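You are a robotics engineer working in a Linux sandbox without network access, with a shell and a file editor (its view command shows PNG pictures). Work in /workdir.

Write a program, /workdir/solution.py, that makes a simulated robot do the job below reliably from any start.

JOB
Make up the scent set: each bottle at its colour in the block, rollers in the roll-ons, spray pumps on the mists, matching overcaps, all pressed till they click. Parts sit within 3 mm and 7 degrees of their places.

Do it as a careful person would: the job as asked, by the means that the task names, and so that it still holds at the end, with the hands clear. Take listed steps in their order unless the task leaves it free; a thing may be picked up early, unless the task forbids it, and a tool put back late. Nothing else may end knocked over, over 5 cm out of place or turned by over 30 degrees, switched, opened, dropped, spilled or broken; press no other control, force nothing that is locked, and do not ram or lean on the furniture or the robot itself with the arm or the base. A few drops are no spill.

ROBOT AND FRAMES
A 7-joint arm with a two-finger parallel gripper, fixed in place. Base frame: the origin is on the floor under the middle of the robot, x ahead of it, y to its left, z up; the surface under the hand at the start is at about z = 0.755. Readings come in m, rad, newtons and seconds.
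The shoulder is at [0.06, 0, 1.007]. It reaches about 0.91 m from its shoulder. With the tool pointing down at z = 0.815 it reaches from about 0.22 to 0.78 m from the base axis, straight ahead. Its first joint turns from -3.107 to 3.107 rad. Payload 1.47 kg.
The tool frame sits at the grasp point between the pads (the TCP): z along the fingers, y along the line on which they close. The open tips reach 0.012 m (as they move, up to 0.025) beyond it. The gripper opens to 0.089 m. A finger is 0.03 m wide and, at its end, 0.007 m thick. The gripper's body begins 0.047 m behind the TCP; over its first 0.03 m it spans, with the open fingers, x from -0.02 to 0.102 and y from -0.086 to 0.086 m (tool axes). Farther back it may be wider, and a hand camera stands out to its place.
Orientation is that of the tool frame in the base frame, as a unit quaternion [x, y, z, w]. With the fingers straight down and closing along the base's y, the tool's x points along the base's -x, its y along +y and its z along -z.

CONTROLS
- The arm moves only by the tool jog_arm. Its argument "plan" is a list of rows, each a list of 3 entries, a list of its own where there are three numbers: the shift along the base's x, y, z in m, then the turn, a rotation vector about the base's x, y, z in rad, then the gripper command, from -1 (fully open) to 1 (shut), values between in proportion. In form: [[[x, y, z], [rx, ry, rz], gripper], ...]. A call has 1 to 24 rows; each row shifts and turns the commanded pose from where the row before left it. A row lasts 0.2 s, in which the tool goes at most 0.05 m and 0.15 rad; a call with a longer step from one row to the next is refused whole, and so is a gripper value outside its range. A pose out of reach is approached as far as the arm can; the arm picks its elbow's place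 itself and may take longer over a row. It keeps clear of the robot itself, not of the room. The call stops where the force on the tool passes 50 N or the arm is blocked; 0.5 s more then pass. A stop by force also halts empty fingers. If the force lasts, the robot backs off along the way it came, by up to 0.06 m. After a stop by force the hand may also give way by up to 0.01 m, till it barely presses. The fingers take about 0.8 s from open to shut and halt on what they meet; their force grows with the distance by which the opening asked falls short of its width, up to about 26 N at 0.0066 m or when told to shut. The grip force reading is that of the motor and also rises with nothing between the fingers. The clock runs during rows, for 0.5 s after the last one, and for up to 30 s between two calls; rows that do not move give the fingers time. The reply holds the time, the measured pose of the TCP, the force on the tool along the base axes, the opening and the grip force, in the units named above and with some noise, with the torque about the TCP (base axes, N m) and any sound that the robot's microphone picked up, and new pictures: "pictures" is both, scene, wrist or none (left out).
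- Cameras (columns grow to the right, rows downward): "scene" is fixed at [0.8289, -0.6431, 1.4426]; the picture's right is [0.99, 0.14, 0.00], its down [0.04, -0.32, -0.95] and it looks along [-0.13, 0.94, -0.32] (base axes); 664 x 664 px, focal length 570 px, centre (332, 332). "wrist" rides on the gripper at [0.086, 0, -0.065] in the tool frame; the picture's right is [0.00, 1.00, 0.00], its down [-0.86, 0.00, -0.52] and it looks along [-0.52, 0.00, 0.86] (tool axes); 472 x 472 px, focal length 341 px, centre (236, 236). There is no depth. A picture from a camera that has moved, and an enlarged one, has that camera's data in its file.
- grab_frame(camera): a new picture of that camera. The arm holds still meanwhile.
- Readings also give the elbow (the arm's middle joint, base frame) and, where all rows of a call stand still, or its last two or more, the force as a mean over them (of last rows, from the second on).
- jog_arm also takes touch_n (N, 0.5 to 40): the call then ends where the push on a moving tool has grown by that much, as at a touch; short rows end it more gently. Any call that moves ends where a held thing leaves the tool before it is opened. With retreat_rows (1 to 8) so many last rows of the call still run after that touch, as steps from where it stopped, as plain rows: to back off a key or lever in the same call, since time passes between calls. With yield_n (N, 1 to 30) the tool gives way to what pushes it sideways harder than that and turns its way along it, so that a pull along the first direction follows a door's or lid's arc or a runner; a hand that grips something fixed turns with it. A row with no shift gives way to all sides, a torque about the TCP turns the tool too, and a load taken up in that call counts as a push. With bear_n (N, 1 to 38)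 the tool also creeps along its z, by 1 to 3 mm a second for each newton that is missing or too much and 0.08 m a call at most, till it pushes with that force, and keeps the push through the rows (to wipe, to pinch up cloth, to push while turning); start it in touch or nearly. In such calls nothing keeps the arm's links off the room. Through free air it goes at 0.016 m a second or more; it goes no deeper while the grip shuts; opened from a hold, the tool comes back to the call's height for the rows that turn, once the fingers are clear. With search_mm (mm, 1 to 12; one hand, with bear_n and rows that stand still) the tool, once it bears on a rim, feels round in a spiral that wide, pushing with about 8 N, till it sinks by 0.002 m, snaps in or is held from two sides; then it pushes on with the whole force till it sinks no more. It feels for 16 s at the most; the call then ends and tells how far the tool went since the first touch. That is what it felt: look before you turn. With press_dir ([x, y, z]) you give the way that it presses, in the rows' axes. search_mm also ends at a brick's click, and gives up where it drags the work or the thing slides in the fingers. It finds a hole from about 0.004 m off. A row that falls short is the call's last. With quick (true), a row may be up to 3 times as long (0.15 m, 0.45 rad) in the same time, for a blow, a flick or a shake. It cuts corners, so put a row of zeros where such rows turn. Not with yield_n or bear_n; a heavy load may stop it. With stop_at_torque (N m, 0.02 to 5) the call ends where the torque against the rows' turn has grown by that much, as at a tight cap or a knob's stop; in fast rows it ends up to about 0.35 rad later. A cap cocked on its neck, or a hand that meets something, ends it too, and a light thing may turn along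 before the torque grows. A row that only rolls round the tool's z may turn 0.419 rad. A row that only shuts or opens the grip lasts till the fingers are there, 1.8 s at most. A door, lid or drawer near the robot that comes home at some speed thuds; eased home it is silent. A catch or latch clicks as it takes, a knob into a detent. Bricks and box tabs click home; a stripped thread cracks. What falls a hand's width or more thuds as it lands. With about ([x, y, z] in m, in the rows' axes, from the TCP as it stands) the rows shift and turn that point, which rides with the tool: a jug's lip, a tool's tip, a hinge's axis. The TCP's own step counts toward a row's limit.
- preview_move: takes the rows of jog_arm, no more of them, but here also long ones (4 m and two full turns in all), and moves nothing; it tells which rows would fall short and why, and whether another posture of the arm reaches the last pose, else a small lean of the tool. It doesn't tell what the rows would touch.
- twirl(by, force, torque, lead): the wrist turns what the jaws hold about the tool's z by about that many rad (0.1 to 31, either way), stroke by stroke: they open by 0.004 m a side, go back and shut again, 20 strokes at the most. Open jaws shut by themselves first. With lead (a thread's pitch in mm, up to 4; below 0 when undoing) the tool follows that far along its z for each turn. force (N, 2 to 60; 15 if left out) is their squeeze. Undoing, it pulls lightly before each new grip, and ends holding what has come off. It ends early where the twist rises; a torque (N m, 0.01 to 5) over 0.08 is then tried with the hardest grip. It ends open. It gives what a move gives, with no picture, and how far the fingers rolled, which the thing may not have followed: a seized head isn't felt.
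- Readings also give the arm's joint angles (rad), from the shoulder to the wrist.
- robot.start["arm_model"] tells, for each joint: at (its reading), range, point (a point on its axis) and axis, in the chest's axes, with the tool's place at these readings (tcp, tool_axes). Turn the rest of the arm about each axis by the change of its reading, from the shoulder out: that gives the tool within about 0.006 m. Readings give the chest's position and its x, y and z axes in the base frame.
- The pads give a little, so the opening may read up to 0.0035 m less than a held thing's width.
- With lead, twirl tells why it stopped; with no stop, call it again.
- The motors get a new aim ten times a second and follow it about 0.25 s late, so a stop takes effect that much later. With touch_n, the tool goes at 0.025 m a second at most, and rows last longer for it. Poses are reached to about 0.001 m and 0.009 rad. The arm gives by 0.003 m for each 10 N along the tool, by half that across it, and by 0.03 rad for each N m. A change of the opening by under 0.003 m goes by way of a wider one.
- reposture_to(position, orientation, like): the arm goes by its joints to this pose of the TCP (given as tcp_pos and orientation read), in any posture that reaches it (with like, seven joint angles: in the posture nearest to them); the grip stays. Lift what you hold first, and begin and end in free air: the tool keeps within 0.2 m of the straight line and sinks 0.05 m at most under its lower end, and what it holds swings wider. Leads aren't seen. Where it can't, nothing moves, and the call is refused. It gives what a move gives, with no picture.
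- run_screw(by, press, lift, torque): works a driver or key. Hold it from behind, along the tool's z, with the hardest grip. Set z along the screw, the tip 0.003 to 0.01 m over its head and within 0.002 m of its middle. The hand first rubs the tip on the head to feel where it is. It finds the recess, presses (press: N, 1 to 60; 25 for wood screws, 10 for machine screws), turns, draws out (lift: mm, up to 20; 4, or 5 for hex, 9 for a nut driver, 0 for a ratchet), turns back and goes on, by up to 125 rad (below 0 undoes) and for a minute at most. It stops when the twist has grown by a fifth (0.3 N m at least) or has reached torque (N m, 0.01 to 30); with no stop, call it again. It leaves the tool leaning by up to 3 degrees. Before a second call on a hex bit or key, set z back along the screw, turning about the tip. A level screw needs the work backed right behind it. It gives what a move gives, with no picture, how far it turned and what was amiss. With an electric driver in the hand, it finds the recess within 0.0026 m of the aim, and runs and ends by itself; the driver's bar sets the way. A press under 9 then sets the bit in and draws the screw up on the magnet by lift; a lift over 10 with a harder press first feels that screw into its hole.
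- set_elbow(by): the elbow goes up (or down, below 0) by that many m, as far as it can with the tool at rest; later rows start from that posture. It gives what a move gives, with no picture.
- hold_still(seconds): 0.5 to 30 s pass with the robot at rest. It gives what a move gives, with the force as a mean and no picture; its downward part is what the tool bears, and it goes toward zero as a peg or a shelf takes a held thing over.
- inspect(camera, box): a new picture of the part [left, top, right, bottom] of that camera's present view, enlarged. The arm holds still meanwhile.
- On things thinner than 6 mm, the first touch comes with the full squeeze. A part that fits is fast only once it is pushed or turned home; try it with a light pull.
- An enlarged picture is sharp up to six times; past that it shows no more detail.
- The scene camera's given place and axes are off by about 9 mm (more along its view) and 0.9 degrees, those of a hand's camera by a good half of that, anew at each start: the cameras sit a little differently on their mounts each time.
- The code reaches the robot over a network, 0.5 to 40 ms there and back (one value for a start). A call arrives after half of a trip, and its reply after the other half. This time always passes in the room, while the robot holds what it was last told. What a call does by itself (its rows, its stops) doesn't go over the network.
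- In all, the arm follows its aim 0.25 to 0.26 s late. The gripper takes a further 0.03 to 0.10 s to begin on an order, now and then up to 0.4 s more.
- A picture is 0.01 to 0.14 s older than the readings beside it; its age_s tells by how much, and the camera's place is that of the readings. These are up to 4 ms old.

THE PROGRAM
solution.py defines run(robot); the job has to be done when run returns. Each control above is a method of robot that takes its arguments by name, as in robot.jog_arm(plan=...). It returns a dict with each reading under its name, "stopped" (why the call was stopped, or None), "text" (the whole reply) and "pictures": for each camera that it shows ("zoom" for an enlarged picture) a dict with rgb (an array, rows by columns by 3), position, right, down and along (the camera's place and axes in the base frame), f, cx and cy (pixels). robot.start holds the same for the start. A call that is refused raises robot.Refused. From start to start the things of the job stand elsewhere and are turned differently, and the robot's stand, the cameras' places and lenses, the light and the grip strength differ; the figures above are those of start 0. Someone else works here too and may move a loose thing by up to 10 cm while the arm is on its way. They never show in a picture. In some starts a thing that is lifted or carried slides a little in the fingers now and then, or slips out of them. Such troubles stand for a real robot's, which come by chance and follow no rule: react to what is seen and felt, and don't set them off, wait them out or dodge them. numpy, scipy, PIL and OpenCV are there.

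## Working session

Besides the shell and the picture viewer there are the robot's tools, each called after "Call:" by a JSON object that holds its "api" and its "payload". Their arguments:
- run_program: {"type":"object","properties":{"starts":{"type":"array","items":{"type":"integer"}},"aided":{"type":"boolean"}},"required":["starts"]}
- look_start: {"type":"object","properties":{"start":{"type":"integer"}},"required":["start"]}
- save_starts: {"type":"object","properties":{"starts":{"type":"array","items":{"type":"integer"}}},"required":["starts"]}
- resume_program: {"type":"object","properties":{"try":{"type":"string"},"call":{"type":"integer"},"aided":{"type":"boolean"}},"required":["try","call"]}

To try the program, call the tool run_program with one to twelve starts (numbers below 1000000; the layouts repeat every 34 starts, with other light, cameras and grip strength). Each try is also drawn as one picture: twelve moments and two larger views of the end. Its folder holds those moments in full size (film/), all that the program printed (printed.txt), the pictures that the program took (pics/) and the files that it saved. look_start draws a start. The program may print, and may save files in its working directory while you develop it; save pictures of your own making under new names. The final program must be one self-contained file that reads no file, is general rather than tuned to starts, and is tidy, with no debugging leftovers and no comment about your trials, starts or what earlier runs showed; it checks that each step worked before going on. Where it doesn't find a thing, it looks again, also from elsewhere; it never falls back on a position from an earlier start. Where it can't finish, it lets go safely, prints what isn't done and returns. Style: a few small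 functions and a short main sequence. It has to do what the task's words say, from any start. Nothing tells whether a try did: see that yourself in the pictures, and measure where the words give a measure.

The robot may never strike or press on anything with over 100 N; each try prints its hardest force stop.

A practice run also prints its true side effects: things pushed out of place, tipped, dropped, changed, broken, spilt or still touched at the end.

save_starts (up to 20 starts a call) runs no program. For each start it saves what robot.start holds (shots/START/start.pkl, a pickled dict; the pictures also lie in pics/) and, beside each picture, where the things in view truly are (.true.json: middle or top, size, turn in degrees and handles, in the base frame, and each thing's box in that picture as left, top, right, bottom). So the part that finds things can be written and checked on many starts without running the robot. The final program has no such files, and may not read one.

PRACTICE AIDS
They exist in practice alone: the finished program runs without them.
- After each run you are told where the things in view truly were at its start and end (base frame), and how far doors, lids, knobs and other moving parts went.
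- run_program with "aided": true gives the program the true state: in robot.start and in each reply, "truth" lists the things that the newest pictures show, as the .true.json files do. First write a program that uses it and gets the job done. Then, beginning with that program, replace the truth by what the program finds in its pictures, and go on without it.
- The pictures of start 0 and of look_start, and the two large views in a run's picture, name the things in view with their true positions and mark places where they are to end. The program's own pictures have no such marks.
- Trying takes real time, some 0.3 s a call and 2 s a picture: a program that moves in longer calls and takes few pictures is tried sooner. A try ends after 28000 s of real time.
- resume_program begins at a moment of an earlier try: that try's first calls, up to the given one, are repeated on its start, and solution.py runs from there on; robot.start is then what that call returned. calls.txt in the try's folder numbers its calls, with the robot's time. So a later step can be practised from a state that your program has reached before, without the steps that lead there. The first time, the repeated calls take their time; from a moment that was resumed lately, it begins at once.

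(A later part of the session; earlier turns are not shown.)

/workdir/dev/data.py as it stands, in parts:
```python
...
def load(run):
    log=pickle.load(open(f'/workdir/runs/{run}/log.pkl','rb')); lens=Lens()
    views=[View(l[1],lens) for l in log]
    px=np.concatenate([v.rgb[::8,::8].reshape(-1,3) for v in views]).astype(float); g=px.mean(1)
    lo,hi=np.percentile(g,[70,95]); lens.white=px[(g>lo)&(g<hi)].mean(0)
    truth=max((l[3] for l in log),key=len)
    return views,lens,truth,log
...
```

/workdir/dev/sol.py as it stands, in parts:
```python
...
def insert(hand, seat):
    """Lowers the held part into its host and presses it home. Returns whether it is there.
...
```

View /workdir/runs/018_start278/film.png

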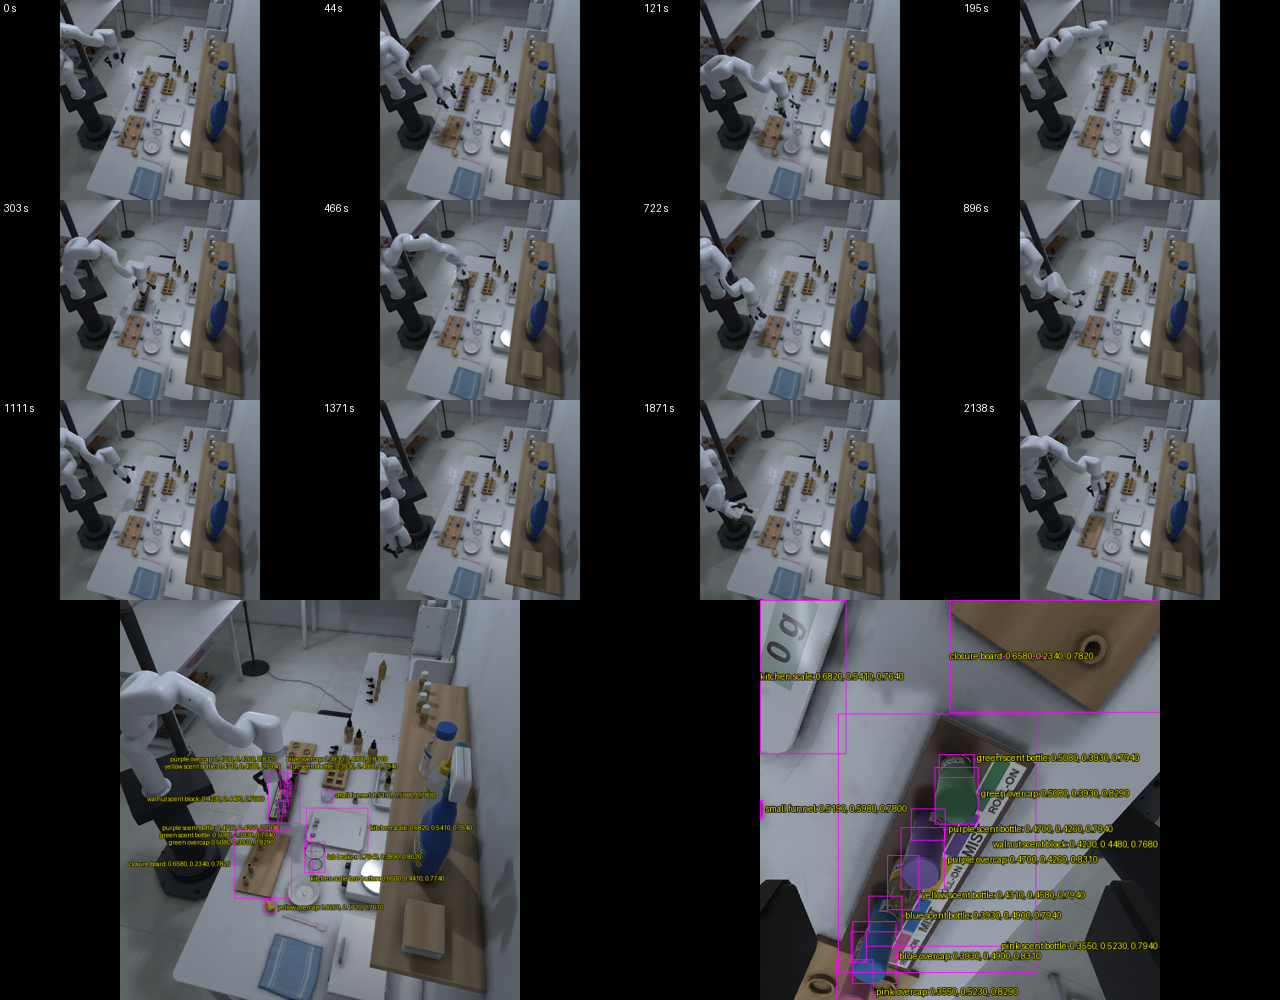

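View /workdir/runs/018_start288/film.png

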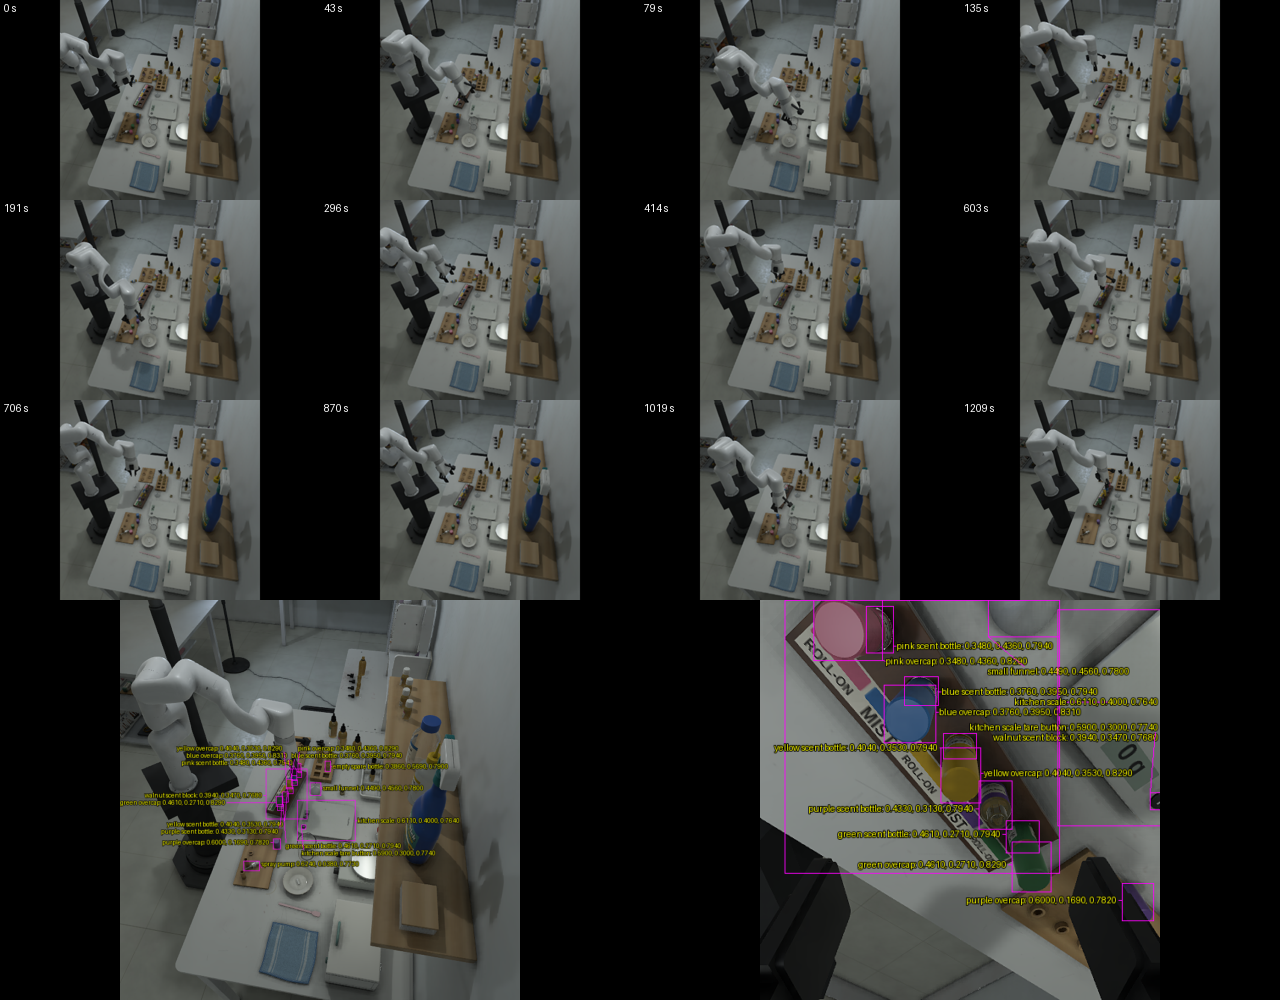

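```bash
cd /workdir; cat dev/wrap.py; cat dev/wrapper_solution.py; cat dev/lg.py dev/rl.py dev/data2.py mont.py; ls runs/018_start278/pics | head -8; cat runs/018_start278/pics/$(ls runs/018_start278/pics | grep json | sed -n 100p); ls runs/016_start166
```

```text
"""dev wrapper: logs calls and fits"""
import sys,time,pickle,traceback,os,shutil,numpy as np
sys.path.insert(0,'/workdir/dev')
import sol
from sol import *
np.set_printoptions(precision=1,suppress=True,linewidth=200)
CALLS=[]; ST={'truth':{}, 'clock':0}
LOG=None; T0=time.time(); SIM_LIMIT=1500; REAL_LIMIT=3000
class Guard(BaseException): pass
def log(*a):
    print(f'[{len(CALLS)} {ST["clock"]:.0f}s]',*a,file=LOG,flush=True)
def slim(r):
    r=dict(r)
    if r.get('pictures'): r['pictures']={k:{a:b for a,b in p.items() if a!='rgb'} for k,p in r['pictures'].items()}
    return r
class Proxy:
    def __init__(s,robot):
        s._r=robot; s.start=robot.start; s.Refused=robot.Refused
    def __getattr__(s,name):
        f=getattr(s._r,name)
        def call(**kw):
            if ST['clock']>SIM_LIMIT or time.time()-T0>REAL_LIMIT or os.path.exists('/workdir/STOP'): raise Guard()
            try: r=f(**kw)
            except s.Refused as e:
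                CALLS.append((name,kw,{'refused':str(e)})); log('REFUSED',name,str(e)[:150]); raise
            CALLS.append((name,kw,slim(r))); ST['clock']=r.get('clock',ST['clock'])
            if r.get('truth'): ST['truth']=r['truth']
            if r.get('heard') or kw.get('bear_n') or (r.get('stopped') and name!='inspect'):
                log('  ',name,{k:v for k,v in kw.items() if k in('touch_n','bear_n','search_mm')},'heard',r.get('heard'),'|',(r.get('stopped') or '')[14:60].replace('the force on the tool changed by as much as','touch'),'| F',np.array(r['ft_force']),'z %.1f'%(r['tcp_pos'][2]*1e3))
            return r
        return call
def near(p):
    t=ST['truth']
    if not t: return ''
    o=min(t,key=lambda o:np.linalg.norm(np.array(o['centre'])-p)); d=(p-np.array(o['centre']))*1e3
    return f"~{o['name']} d{d} tilt {o['tilt']}" if np.linalg.norm(d)<40 else '~none'
def desc(p): return f"{p.shape.name[:6]} {p.colour} {p.middle*1e3} ax {np.degrees(np.arccos(np.clip(p.axis[2],-1,1))):.0f} sc {p.score:.2f}"
def patch(owner,name,after):
    f=getattr(owner,name)
    def g(*a,**k):
        t=time.process_time(); r=f(*a,**k)
        if name=='fit_resting': r=list(r)
        after(r,time.process_time()-t,*a); return r
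    setattr(owner,name,g)
def setup():
    def ins(p,t,b,spot,c,sides=3):
        log('fit' if b.wants(p,.6 if sides==3 else .55) else 'rej',spot*1e3,'->',desc(p),sides,near(p.middle))
    patch(sol.Bench,'inspect',ins)
    patch(sol,'right_way_up',lambda r,t,v,p:r is p or log(' flipped'))
    patch(sol,'fit_in_place',lambda r,t,v,p:log(' inplace%d %.2f'%(len(v),r),desc(p),near(p.middle)))
    patch(sol,'fit_held',lambda r,t,v,p,c,l:log(' held' if r is p else ' SLID',desc(r),'shift',(r.middle-p.middle)*1e3,'ang %.1f'%np.degrees(np.linalg.norm(r.axis-p.axis)),near(r.middle)))
    def g(r,t,b,p,*a):
        h=p.seen_from(r.position,r.axes); ax=r.axes.clip(-1,1)
        log('GRASP',desc(p),'cost %.2f'%r.cost,'direct' if r.direct else 'RESTAGE','SIDE'*bool(r.aside.any())+'w',round(r.width*1e3),'tilt %.0f'%np.degrees(np.arccos(-ax[2,2])),'roll %.0f'%np.degrees(np.arcsin(ax[2,1])),'a %.0f'%np.degrees(np.arctan2(h.axis[0],-h.axis[2])),h.middle*1e3,'t %.1f'%t)
        if r.cost>3: pickle.dump((b.block,b.hand.table,b.heights,b.bare,b.loose,b.done,p,r),open(f'plan{len(CALLS)}.pkl','wb'))
    patch(sol,'choose_grasp',g)
    def sv(r,t,b):
        log('SURVEY cpu %.0f'%t,'table %.1f'%(b.hand.table*1e3),len(b.loose),'loose; missing',[(c,s.name) for c in [*COLOURS,None] for s in b.missing(c)])
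        pickle.dump((b.block,b.hand.table,b.heights,b.bare,b.loose,b.done,b.hand.lens),open(f'survey{len(CALLS)}.pkl','wb'))
    patch(sol.Bench,'survey',sv)
    patch(sol.Bench,'locate_block',lambda r,t,b:log(' block',b.block.origin*1e3,'%.2f'%np.degrees(b.block.yaw)))
    patch(sol,'insert',lambda r,t,h,seat:log(' INSERT',seat.shape.name,r,'off',(h.carried().middle-seat.middle)*1e3,h.clicked))
    patch(sol.Block,'unmoved',lambda r,t,*a:r or log(' unconfirmed'))
    patch(sol.Hand,'glide',lambda r,t,h,p,a,j:(np.linalg.norm(h.position-p)>.005 or np.trace(h.axes.T@a)<2.997) and log(' GLIDE MISS',(h.position-p)*1e3,np.trace(h.axes.T@a),np.array(h.state['joint angles']),j))
    patch(sol,'pick',lambda r,t,b,*a:log(' picked w %.1f'%(b.hand.held_width*1e3)))
    patch(sol,'lay_down',lambda r,t,b,*a:log(' LAID DOWN'))
    init=Setback.__init__
    def sb(self,m): init(self,m); log('SETBACK',m)
    Setback.__init__=sb
def run(robot):
    global LOG
    LOG=open('log.txt','w'); setup(); shutil.copy('/workdir/dev/sol.py','sol_used.py')
    pickle.dump(slim(robot.start),open('start.pkl','wb'))
    try: sol.run(Proxy(robot))
    except Guard: print('GUARD stop'); log('GUARD')
    except Exception: traceback.print_exc(file=sys.stdout); traceback.print_exc(file=LOG)
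    finally:
        log('END cpu %.0f real %.0f'%(time.process_time(),time.time()-T0)); pickle.dump(CALLS,open('calls.pkl','wb'))
import sys; sys.path.insert(0,'/workdir/dev')
from wrap import run
"""lg.py run_start [from to]: compact log; without a range only the abnormal cycles"""
import sys,re
def short(l):
    l=l.rstrip().replace('the force on the tool changed by as much a','T').replace('jog_arm ','').replace(' heard None','').replace('shift [0. 0. 0.] ang 0.0 ','').replace(' scent','').replace(' None','').replace(' ball plug','').replace("'touch_n': ",'t').replace("'bear_n': ",'b').replace('the fingers ','').replace('reposture_to it found no way there; nothing moved','').replace('it sank and bears again, or is held from t','sank')
    l=re.sub(r' +',' ',l); l=re.sub(r'\[(\d+) \d+s\]',r'\1',l); return l.replace('[ ','[')
L=[short(l) for l in open(f'/workdir/runs/{sys.argv[1]}/log.txt')]
num=lambda l:int(l.split()[0]) if l.split()[0].isdigit() else 0
if len(sys.argv)>3:
    for l in L:
        if int(sys.argv[2])<=num(l)<=int(sys.argv[3]): print(l)
else:
    cyc=[[]]
    for l in L:
        if ' GRASP' in l: cyc.append([])
        cyc[-1].append(l)
    for c in cyc:
        if any(k in l for l in c for k in ('SETBACK','REFUSED','Traceback')):
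            for l in c:
                if not re.match(r'\d+ (block|picked|rej|inplace1 0\.[6-9])',l) and 'SETBACK a move was' not in l and not (c is cyc[0] and ' fit ' in l): print(l)
"""run loader"""
import pickle,glob,os,numpy as np
from PIL import Image
from sol import *
from data import montage
np.set_printoptions(precision=1,suppress=True,linewidth=200)
class Run:
    def __init__(s,name):
        s.d=f'/workdir/runs/{name}'; s.calls=pickle.load(open(s.d+'/calls.pkl','rb')); s.start=pickle.load(open(s.d+'/start.pkl','rb'))
        s.surveys=sorted(int(f.split('survey')[-1][:-4]) for f in glob.glob(s.d+'/survey*.pkl'))
        fs=sorted([f for f in glob.glob(s.d+'/pics/*.png') if '/000_' not in f],key=lambda f:int(os.path.basename(f).split('_')[0]))
        s.files=dict(zip([i+1 for i,c in enumerate(s.calls) if c[2].get('pictures')],fs))
        if s.surveys:
            s.lens=s.survey(s.surveys[0])[-1]; s.old=hasattr(s.lens,'shift')
            if s.old: s.lens.eye=s.lens.shift
    def survey(s,n): return pickle.load(open(f'{s.d}/survey{n}.pkl','rb'))
    def state(s,n):
        return next(c[2] for c in s.calls[:n][::-1] if 'tcp_pos' in c[2])
    def pose(s,n):
        t=s.state(n); return np.array(t['tcp_pos']),Rotation.from_quat(t['orientation']).as_matrix()
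    def view(s,n):
        (k,p),=s.calls[n-1][2]['pictures'].items()
        return View({**p,'rgb':np.array(Image.open(s.files[n]).convert('RGB'))},np.array(p['position']) if s.old else s.pose(n)[0],s.pose(n)[1],s.lens)
    def views(s,a,b,name=None): return [s.view(n) for n in range(a,b+1) if s.calls[n-1][0] in ((name,) if name else ('inspect','grab_frame'))]
    def truth(s,n): return next(c[2]['truth'] for c in s.calls[:n][::-1] if c[2].get('truth'))
def show(v,parts=(),size=400,cols=((255,0,0),(0,255,0),(0,128,255))):
    im=(v.image()*200).clip(0,255).astype(np.uint8); k=size/len(im); im=cv2.resize(im,(size,size),interpolation=cv2.INTER_AREA)
    for p,c in zip(parts,cols):
        side=unit(np.cross(p.axis,v.eye-p.middle))
        for sg in (1,-1):
            pts=p.middle+np.outer(p.shape.heights-p.shape.length/2,p.axis)+sg*np.outer(p.shape.radii,side)
            cv2.polylines(im,[(((v.project(pts)+.5)*k-.5)*16).astype(np.int32)],False,c,1,cv2.LINE_AA,4)
    return im
def crop(v,p,half=0.03,size=250,parts=()):
    p=np.array(p)*1e-3
    ax=frame(p-v.eye,v.tool_axes[:,1]); px=2*half/size; right,down=ax.T[:2]*px
    im=(v.resample(v.image(),p-(right+down)*size/2,right,down,(size,size))*200).clip(0,255).astype(np.uint8)
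    for q,c in zip(parts,((255,0,0),(0,255,0))):
        side=unit(np.cross(q.axis,v.eye-q.middle))
        for sg in (1,-1):
            pts=q.middle+np.outer(q.shape.heights-q.shape.length/2,q.axis)+sg*np.outer(q.shape.radii,side)
            r=(pts-v.eye)@ax; uv=r[:,:2]/r[:,2:]*np.linalg.norm(p-v.eye)/px+size/2
            cv2.polylines(im,[(uv*16).astype(np.int32)],False,c,1,cv2.LINE_AA,4)
    return im
import pickle,numpy as np
from sol import *
from data import kind,montage,STARTS
def old(s):
    log=pickle.load(open(f'/workdir/runs/010_start{s}/log.pkl','rb')); lens=Lens(np.zeros(3),np.eye(3),np.ones(3))
    views=[View(l[1],Rotation.from_quat(l[2]['orientation']).as_matrix(),lens) for l in log]
    sv=[v for v,l in zip(views,log) if l[0]=='survey']
    px=np.concatenate([v.rgb[::8,::8].reshape(-1,3) for v in sv]).astype(float); g=px.mean(1)
    lo,hi=np.percentile(g,[70,95]); lens.white=px[(g>lo)&(g<hi)].mean(0)
    lens.fingers=cv2.dilate((np.median([v.rgb[...,1] for v in sv],0)<0.35*lens.white[1]).astype(np.uint8),disc(6))>0
    vs=[v for v,l in zip(views,log) if l[0] in('survey','block')]
    sg=[p for v in vs for p in patches(v,0.755+BLOCK_TOP)]; b=guess_block(sg,0.755+BLOCK_TOP); e=fit_block(b,sg,lens)
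    return views,sv,lens,b,log,log[0][3],sg,e
import sys,glob
from PIL import Image, ImageDraw
import numpy as np
def mont(files,out,cols=4,size=None,gain=True):
    ims=[Image.open(f).convert('RGB') for f in files]
    w,h=size or ims[0].size
    M=Image.new('RGB',(w*min(cols,len(ims)),h*((len(ims)+cols-1)//cols)))
    for i,(f,im) in enumerate(zip(files,ims)):
        im=im.resize((w,h),Image.LANCZOS)
        if gain:
            a=np.asarray(im).astype(float); a*=min(2.2,230/np.percentile(a,99)); im=Image.fromarray(a.clip(0,255).astype('uint8'))
        ImageDraw.Draw(im).text((3,3),f.split('/')[-1],fill=(255,255,0))
        M.paste(im,((i%cols)*w,(i//cols)*h))
    M.save(out)
if __name__=='__main__':
    cols=int(sys.argv[1]); sz=int(sys.argv[2])
    mont(sys.argv[3:],'/tmp/m.png',cols,(sz,sz))
000_scene.json
000_scene.png
000_wrist.json
000_wrist.png
003_wrist.json
003_wrist.png
007_wrist.json
007_wrist.png
{"position": [0.7591, 0.2391, 1.0101], "right": [-0.8541, -0.4278, -0.2956], "down": [-0.52, 0.6909, 0.5025], "along": [-0.0108, 0.5829, -0.8125], "f": 888.9, "cx": 296.5, "cy": 331.6, "age_s": 0.051}calls.pkl
calls.txt
film.png
log.txt
printed.txt
sol_used.py
solution.py
start.pkl
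survey273.pkl
survey743.pkl
```

```bash
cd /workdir
cat > dev/pl.py <<'E'
"""pl.py run a b: list pictures of a plain run"""
import sys,glob,json,os,numpy as np
def pics(run):
    out=[]
    for f in glob.glob(f'/workdir/runs/{run}/pics/*.json'):
        n,k=os.path.basename(f)[:-5].split('_',1); out.append((int(n),k,json.load(open(f)),f[:-5]+'.png'))
    return sorted(out,key=lambda o:o[0])
if __name__=='__main__':
    for n,k,j,f in pics(sys.argv[1]):
        if int(sys.argv[2])<=n<=int(sys.argv[3]):
            p=np.array(j['position']); print(n,k,p.round(3),round(j['f']))
E
python3 - <<'E'
import sys; sys.path.insert(0,'dev')
from pl import *
P=pics('018_start278')
print(len(P),P[-1][0])
# in-hand zooms: a zoom directly after a wrist grab
for a,b in zip(P,P[1:]):
    if a[1]=='wrist' and b[1]!='wrist' and np.allclose(a[2]['position'],b[2]['position'],atol=2e-3): print(b[0],b[1],end='; ')
E
head -12 runs/018_start278/calls.txt
```

```text
440 1712
315 zoom; 341 zoom; 428 zoom; 455 zoom; 481 zoom; 506 zoom; 530 zoom; 542 zoom; 552 zoom; 560 zoom; 607 zoom; 719 zoom; 754 zoom; 766 zoom; 779 zoom; 789 zoom; 823 zoom; 836 zoom; 848 zoom; 859 zoom; 894 zoom; 906 zoom; 919 zoom; 927 zoom; 961 zoom; 1080 zoom; 1505 zoom; 1553 zoom; 1608 zoom; 1630 zoom; 1654 zoom; 1680 zoom; 1703 zoom; 1 2.9 s reposture_to
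2 3.9 s hold_still
3 3.9 s grab_frame
4 5.0 s reposture_to
5 6.1 s hold_still
6 6.1 s grab_frame
7 7.2 s reposture_to
8 8.2 s hold_still
9 8.2 s grab_frame
10 9.3 s reposture_to
11 10.4 s hold_still
12 10.4 s grab_frame
```

```bash
cd /workdir; python3 dev/pl.py 018_start278 506 625 | tr '\n' ';'; cd runs/018_start278/pics; python3 /workdir/mont.py 6 240 $(python3 -c "
import sys; sys.path.insert(0,'/workdir/dev')
from pl import *
print(' '.join(f for n,k,j,f in pics('018_start278') if 506<=n<=625))")
```

```text
506 zoom [0.399 0.598 0.958] 465;514 zoom [0.398 0.597 0.998] 800;517 wrist [0.384 0.403 1.073] 341;521 zoom [0.521 0.332 0.948] 846;529 wrist [0.492 0.519 0.956] 341;530 zoom [0.492 0.519 0.956] 457;538 wrist [0.383 0.402 1.067] 341;541 wrist [0.488 0.515 0.972] 341;542 zoom [0.488 0.515 0.972] 457;548 wrist [0.385 0.403 1.075] 341;551 wrist [0.474 0.501 0.978] 341;552 zoom [0.474 0.501 0.978] 457;559 wrist [0.387 0.404 1.073] 341;560 zoom [0.387 0.404 1.073] 457;574 zoom [0.556 0.295 0.968] 457;584 zoom [0.595 0.065 1.   ] 804;587 zoom [0.671 0.221 1.   ] 804;591 zoom [0.512 0.292 1.   ] 804;594 wrist [0.384 0.403 1.074] 341;597 zoom [0.611 0.266 0.949] 843;606 wrist [0.568 0.452 0.959] 341;607 zoom [0.568 0.452 0.959] 455;614 zoom [0.569 0.453 0.999] 799;617 wrist [0.384 0.404 1.074] 341;620 zoom [0.652 0.206 0.95 ] 870;
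```

View /tmp/m.png

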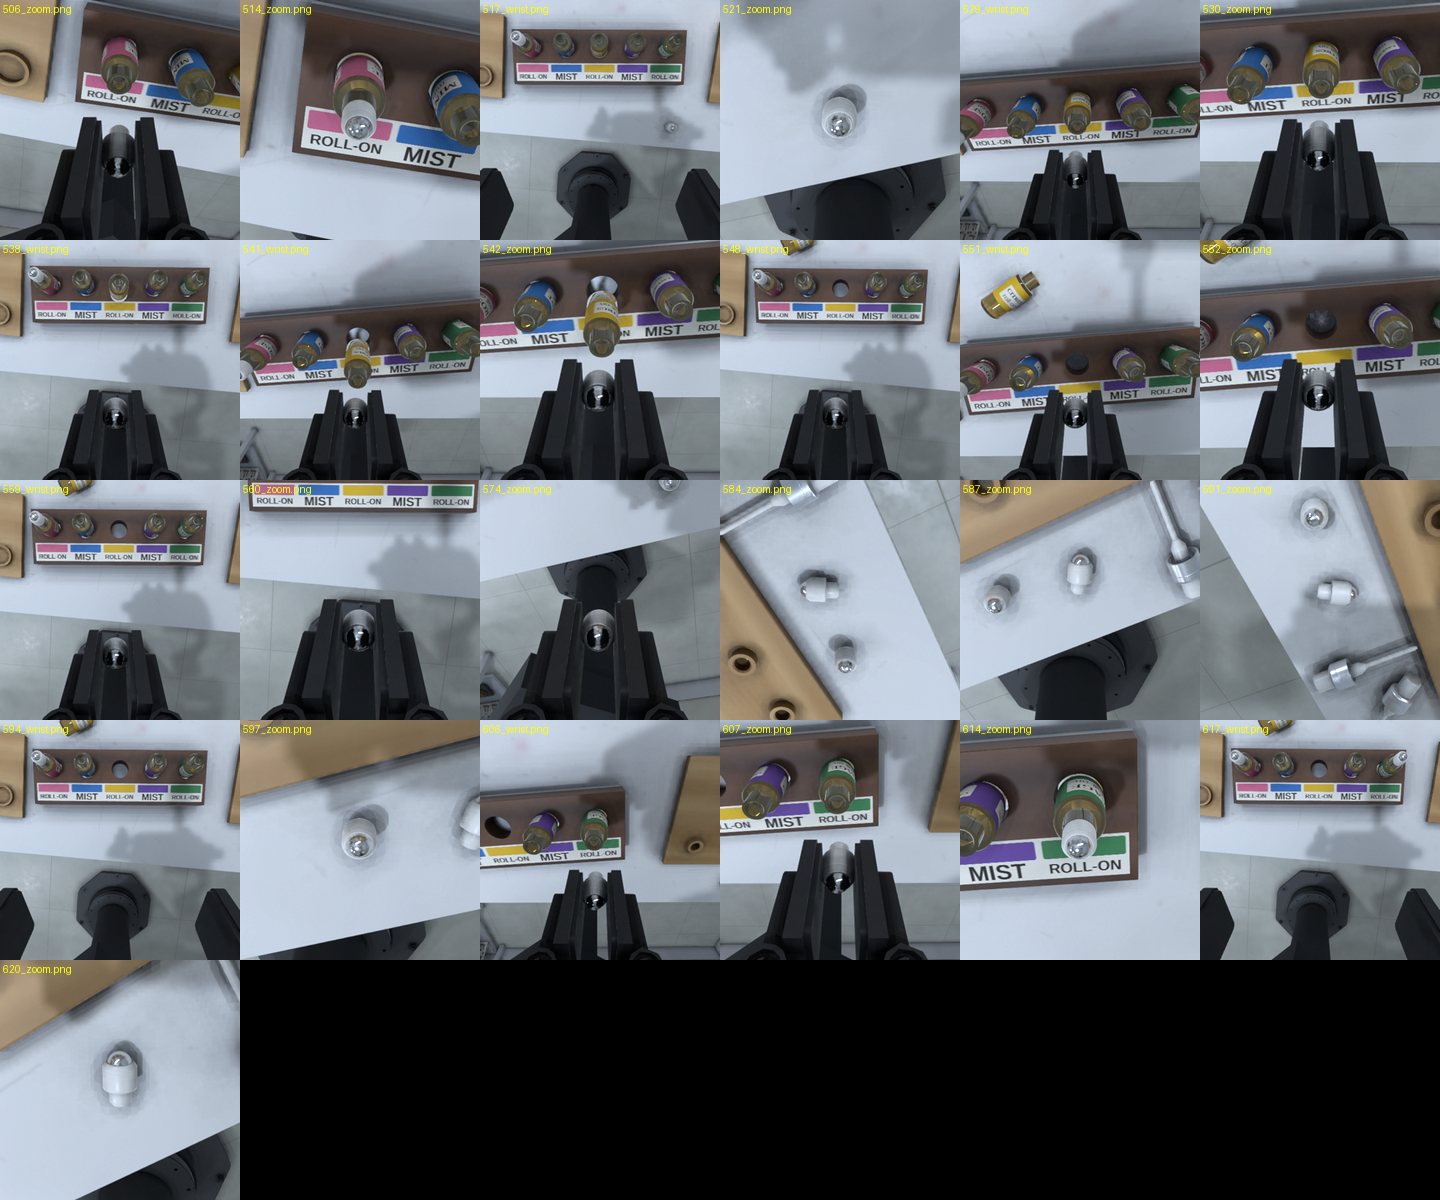

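```bash
cd /workdir; sed -n '497,585p' runs/018_start278/calls.txt | tr '\n' ';'; python3 - <<'E'
import sys; sys.path.insert(0,'dev')
from pl import *
P=pics('018_start288')
print(len(P),P[-1][0])
for a,b in zip(P,P[1:]):
    if a[1]=='wrist' and b[1]!='wrist' and np.allclose(a[2]['position'],b[2]['position'],atol=2e-3): print(b[0],b[1],end='; ')
E
cd runs/018_start278/pics; python3 /workdir/mont.py 4 400 506_zoom.png 530_zoom.png 542_zoom.png 552_zoom.png
```

```text
497 618.8 s jog_arm;498 619.9 s hold_still;499 619.9 s grab_frame;500 622.7 s jog_arm;501 623.5 s jog_arm;502 623.5 s grab_frame;503 623.6 s inspect;504 625.5 s jog_arm;505 626.2 s jog_arm;506 627.6 s jog_arm;507 628.8 s jog_arm;508 632.5 s jog_arm;509 633.5 s hold_still;510 633.5 s grab_frame;511 633.6 s inspect;512 636.0 s jog_arm;513 636.8 s jog_arm;514 642.3 s jog_arm;515 643.9 s jog_arm;516 645.2 s jog_arm;517 645.9 s jog_arm;518 651.5 s jog_arm;519 653.0 s jog_arm;520 655.2 s jog_arm;521 655.9 s jog_arm;522 661.5 s jog_arm;523 663.0 s jog_arm;524 663.0 s inspect;525 664.7 s jog_arm;526 665.4 s jog_arm;527 670.4 s jog_arm;528 671.3 s jog_arm;529 672.6 s jog_arm;530 674.1 s jog_arm;531 675.5 s jog_arm;532 677.8 s reposture_to;533 678.8 s hold_still;534 678.9 s inspect;535 681.3 s reposture_to;536 682.3 s hold_still;537 682.4 s inspect;538 684.8 s reposture_to;539 685.8 s hold_still;540 685.9 s inspect;541 688.7 s reposture_to;542 689.7 s hold_still;543 689.8 s grab_frame;544 692.1 s reposture_to;545 694.2 s jog_arm;546 694.2 s inspect;547 695.6 s jog_arm;548 699.9 s jog_arm;549 700.6 s jog_arm;550 701.8 s jog_arm;551 703.1 s jog_arm;552 704.4 s jog_arm;553 706.5 s jog_arm;554 707.2 s jog_arm;555 707.2 s grab_frame;556 707.3 s inspect;557 709.1 s jog_arm;558 710.6 s jog_arm;559 711.5 s jog_arm;560 712.9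 s jog_arm;561 714.0 s jog_arm;562 715.3 s jog_arm;563 715.3 s inspect;564 717.1 s reposture_to;565 718.1 s hold_still;566 718.1 s grab_frame;567 719.8 s reposture_to;568 721.1 s jog_arm;569 721.1 s inspect;570 722.5 s jog_arm;571 727.1 s jog_arm;572 727.8 s jog_arm;573 728.9 s jog_arm;574 730.2 s jog_arm;575 731.6 s jog_arm;576 731.6 s inspect;577 734.3 s jog_arm;578 735.0 s jog_arm;579 740.1 s jog_arm;580 741.1 s jog_arm;581 742.4 s jog_arm;582 744.1 s jog_arm;583 745.4 s jog_arm;584 746.9 s reposture_to;585 748.0 s hold_still;238 965
325 zoom; 348 zoom; 373 zoom; 430 zoom; 485 zoom; 509 zoom; 532 zoom; 555 zoom; 837 zoom; 877 zoom; 916 zoom; 957 zoom; 
```

View /tmp/m.png

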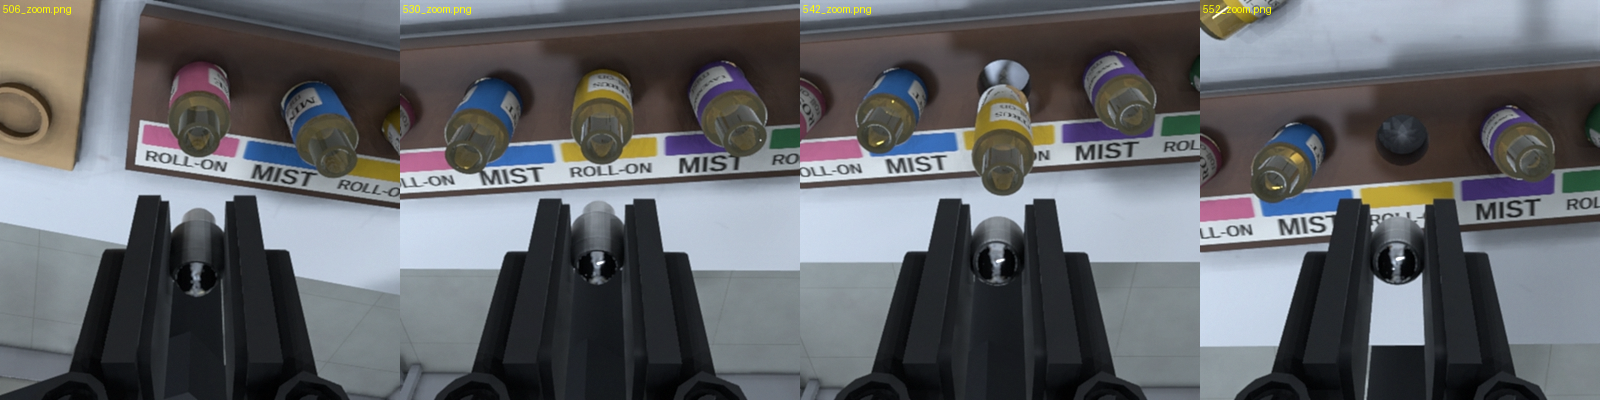

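```bash
cd /workdir; sed -n '476,500p' runs/018_start278/calls.txt | tr '\n' ';'; python3 dev/pl.py 018_start288 560 760 | tr '\n' ';'; cd runs/018_start288/pics; python3 /workdir/mont.py 6 260 $(python3 -c "
import sys; sys.path.insert(0,'/workdir/dev')
from pl import *
print(' '.join([f for n,k,j,f in pics('018_start288') if 565<=n<=760 and k=='zoom'][:24]))")
```

```text
476 591.6 s jog_arm;477 592.9 s jog_arm;478 594.5 s jog_arm;479 596.8 s jog_arm;480 597.5 s jog_arm;481 597.5 s grab_frame;482 597.6 s inspect;483 598.8 s jog_arm;484 599.5 s jog_arm;485 601.1 s jog_arm;486 603.0 s jog_arm;487 604.1 s jog_arm;488 607.7 s jog_arm;489 608.7 s hold_still;490 608.7 s grab_frame;491 612.3 s jog_arm;492 613.0 s jog_arm;493 613.0 s grab_frame;494 613.1 s inspect;495 615.2 s jog_arm;496 615.9 s jog_arm;497 618.8 s jog_arm;498 619.9 s hold_still;499 619.9 s grab_frame;500 622.7 s jog_arm;563 zoom [0.535 0.316 1.   ] 912;566 wrist [0.344 0.314 1.05 ] 341;569 zoom [0.62  0.094 0.949] 855;578 zoom [0.604 0.158 0.999] 869;582 zoom [0.736 0.045 0.999] 869;585 zoom [ 0.619 -0.084  1.   ] 870;588 wrist [0.343 0.313 1.051] 341;591 zoom [0.606 0.029 0.95 ] 1005;597 zoom [0.604 0.027 0.952] 582;608 zoom [0.161 0.396 1.   ] 896;611 zoom [0.329 0.438 1.   ] 895;614 zoom [0.367 0.268 1.   ] 896;617 wrist [0.343 0.312 1.051] 341;620 zoom [0.231 0.354 0.992] 1049;630 wrist [0.464 0.484 0.937] 341;634 wrist [0.344 0.314 1.049] 341;638 zoom [0.464 0.485 0.936] 619;645 zoom [0.464 0.484 0.951] 857;648 wrist [0.344 0.313 1.051] 341;652 zoom [0.622 0.143 0.948] 976;661 zoom [0.602 0.158 1.   ] 871;664 zoom [0.735 0.045 0.999] 869;667 zoom [ 0.618 -0.084  0.999] 869;670 wrist [0.343 0.313 1.05 ] 341;673 zoom [0.601 0.18  0.922] 909;684 zoom [0.603 0.158 1.   ] 871;687 zoom [0.735 0.045 0.999] 868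;690 zoom [ 0.618 -0.084  0.999] 867;693 wrist [0.343 0.312 1.051] 341;696 zoom [0.658 0.031 1.001] 1083;706 zoom [ 0.623 -0.083  0.999] 870;709 zoom [0.739 0.047 0.999] 869;712 zoom [0.607 0.159 0.999] 869;716 wrist [0.343 0.312 1.051] 341;719 zoom [ 0.56  -0.042  0.934] 748;723 zoom [0.606 0.159 1.   ] 871;726 zoom [0.739 0.047 0.999] 871;729 zoom [ 0.623 -0.083  0.999] 870;741 zoom [ 0.623 -0.083  0.999] 868;745 zoom [0.739 0.046 0.999] 869;748 zoom [0.607 0.159 0.999] 868;751 wrist [0.343 0.312 1.051] 341;754 zoom [0.661 0.046 1.004] 1084;
```

View /tmp/m.png

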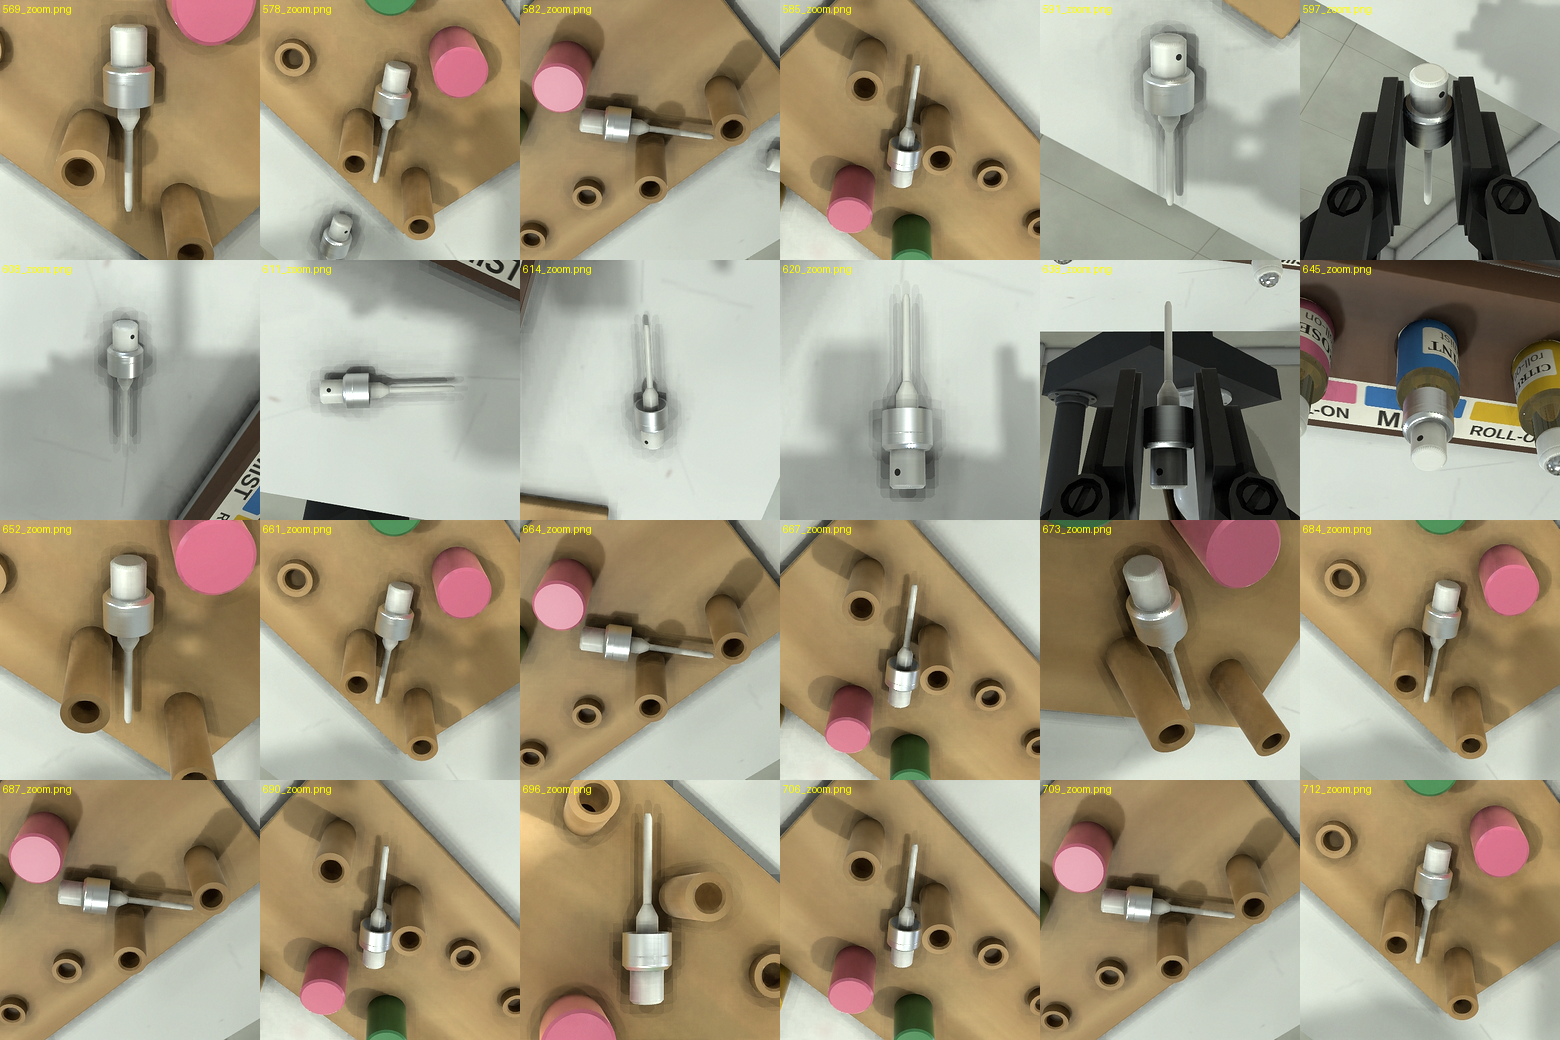

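```bash
cd /workdir; sed -i 's/SIM_LIMIT=1500; REAL_LIMIT=3000/SIM_LIMIT=1500; REAL_LIMIT=2700/' dev/wrap.py; cp dev/wrapper_solution.py solution.py; cmp dev/sol.py dev/sol_v8.py && echo ok
```

```text
ok
```

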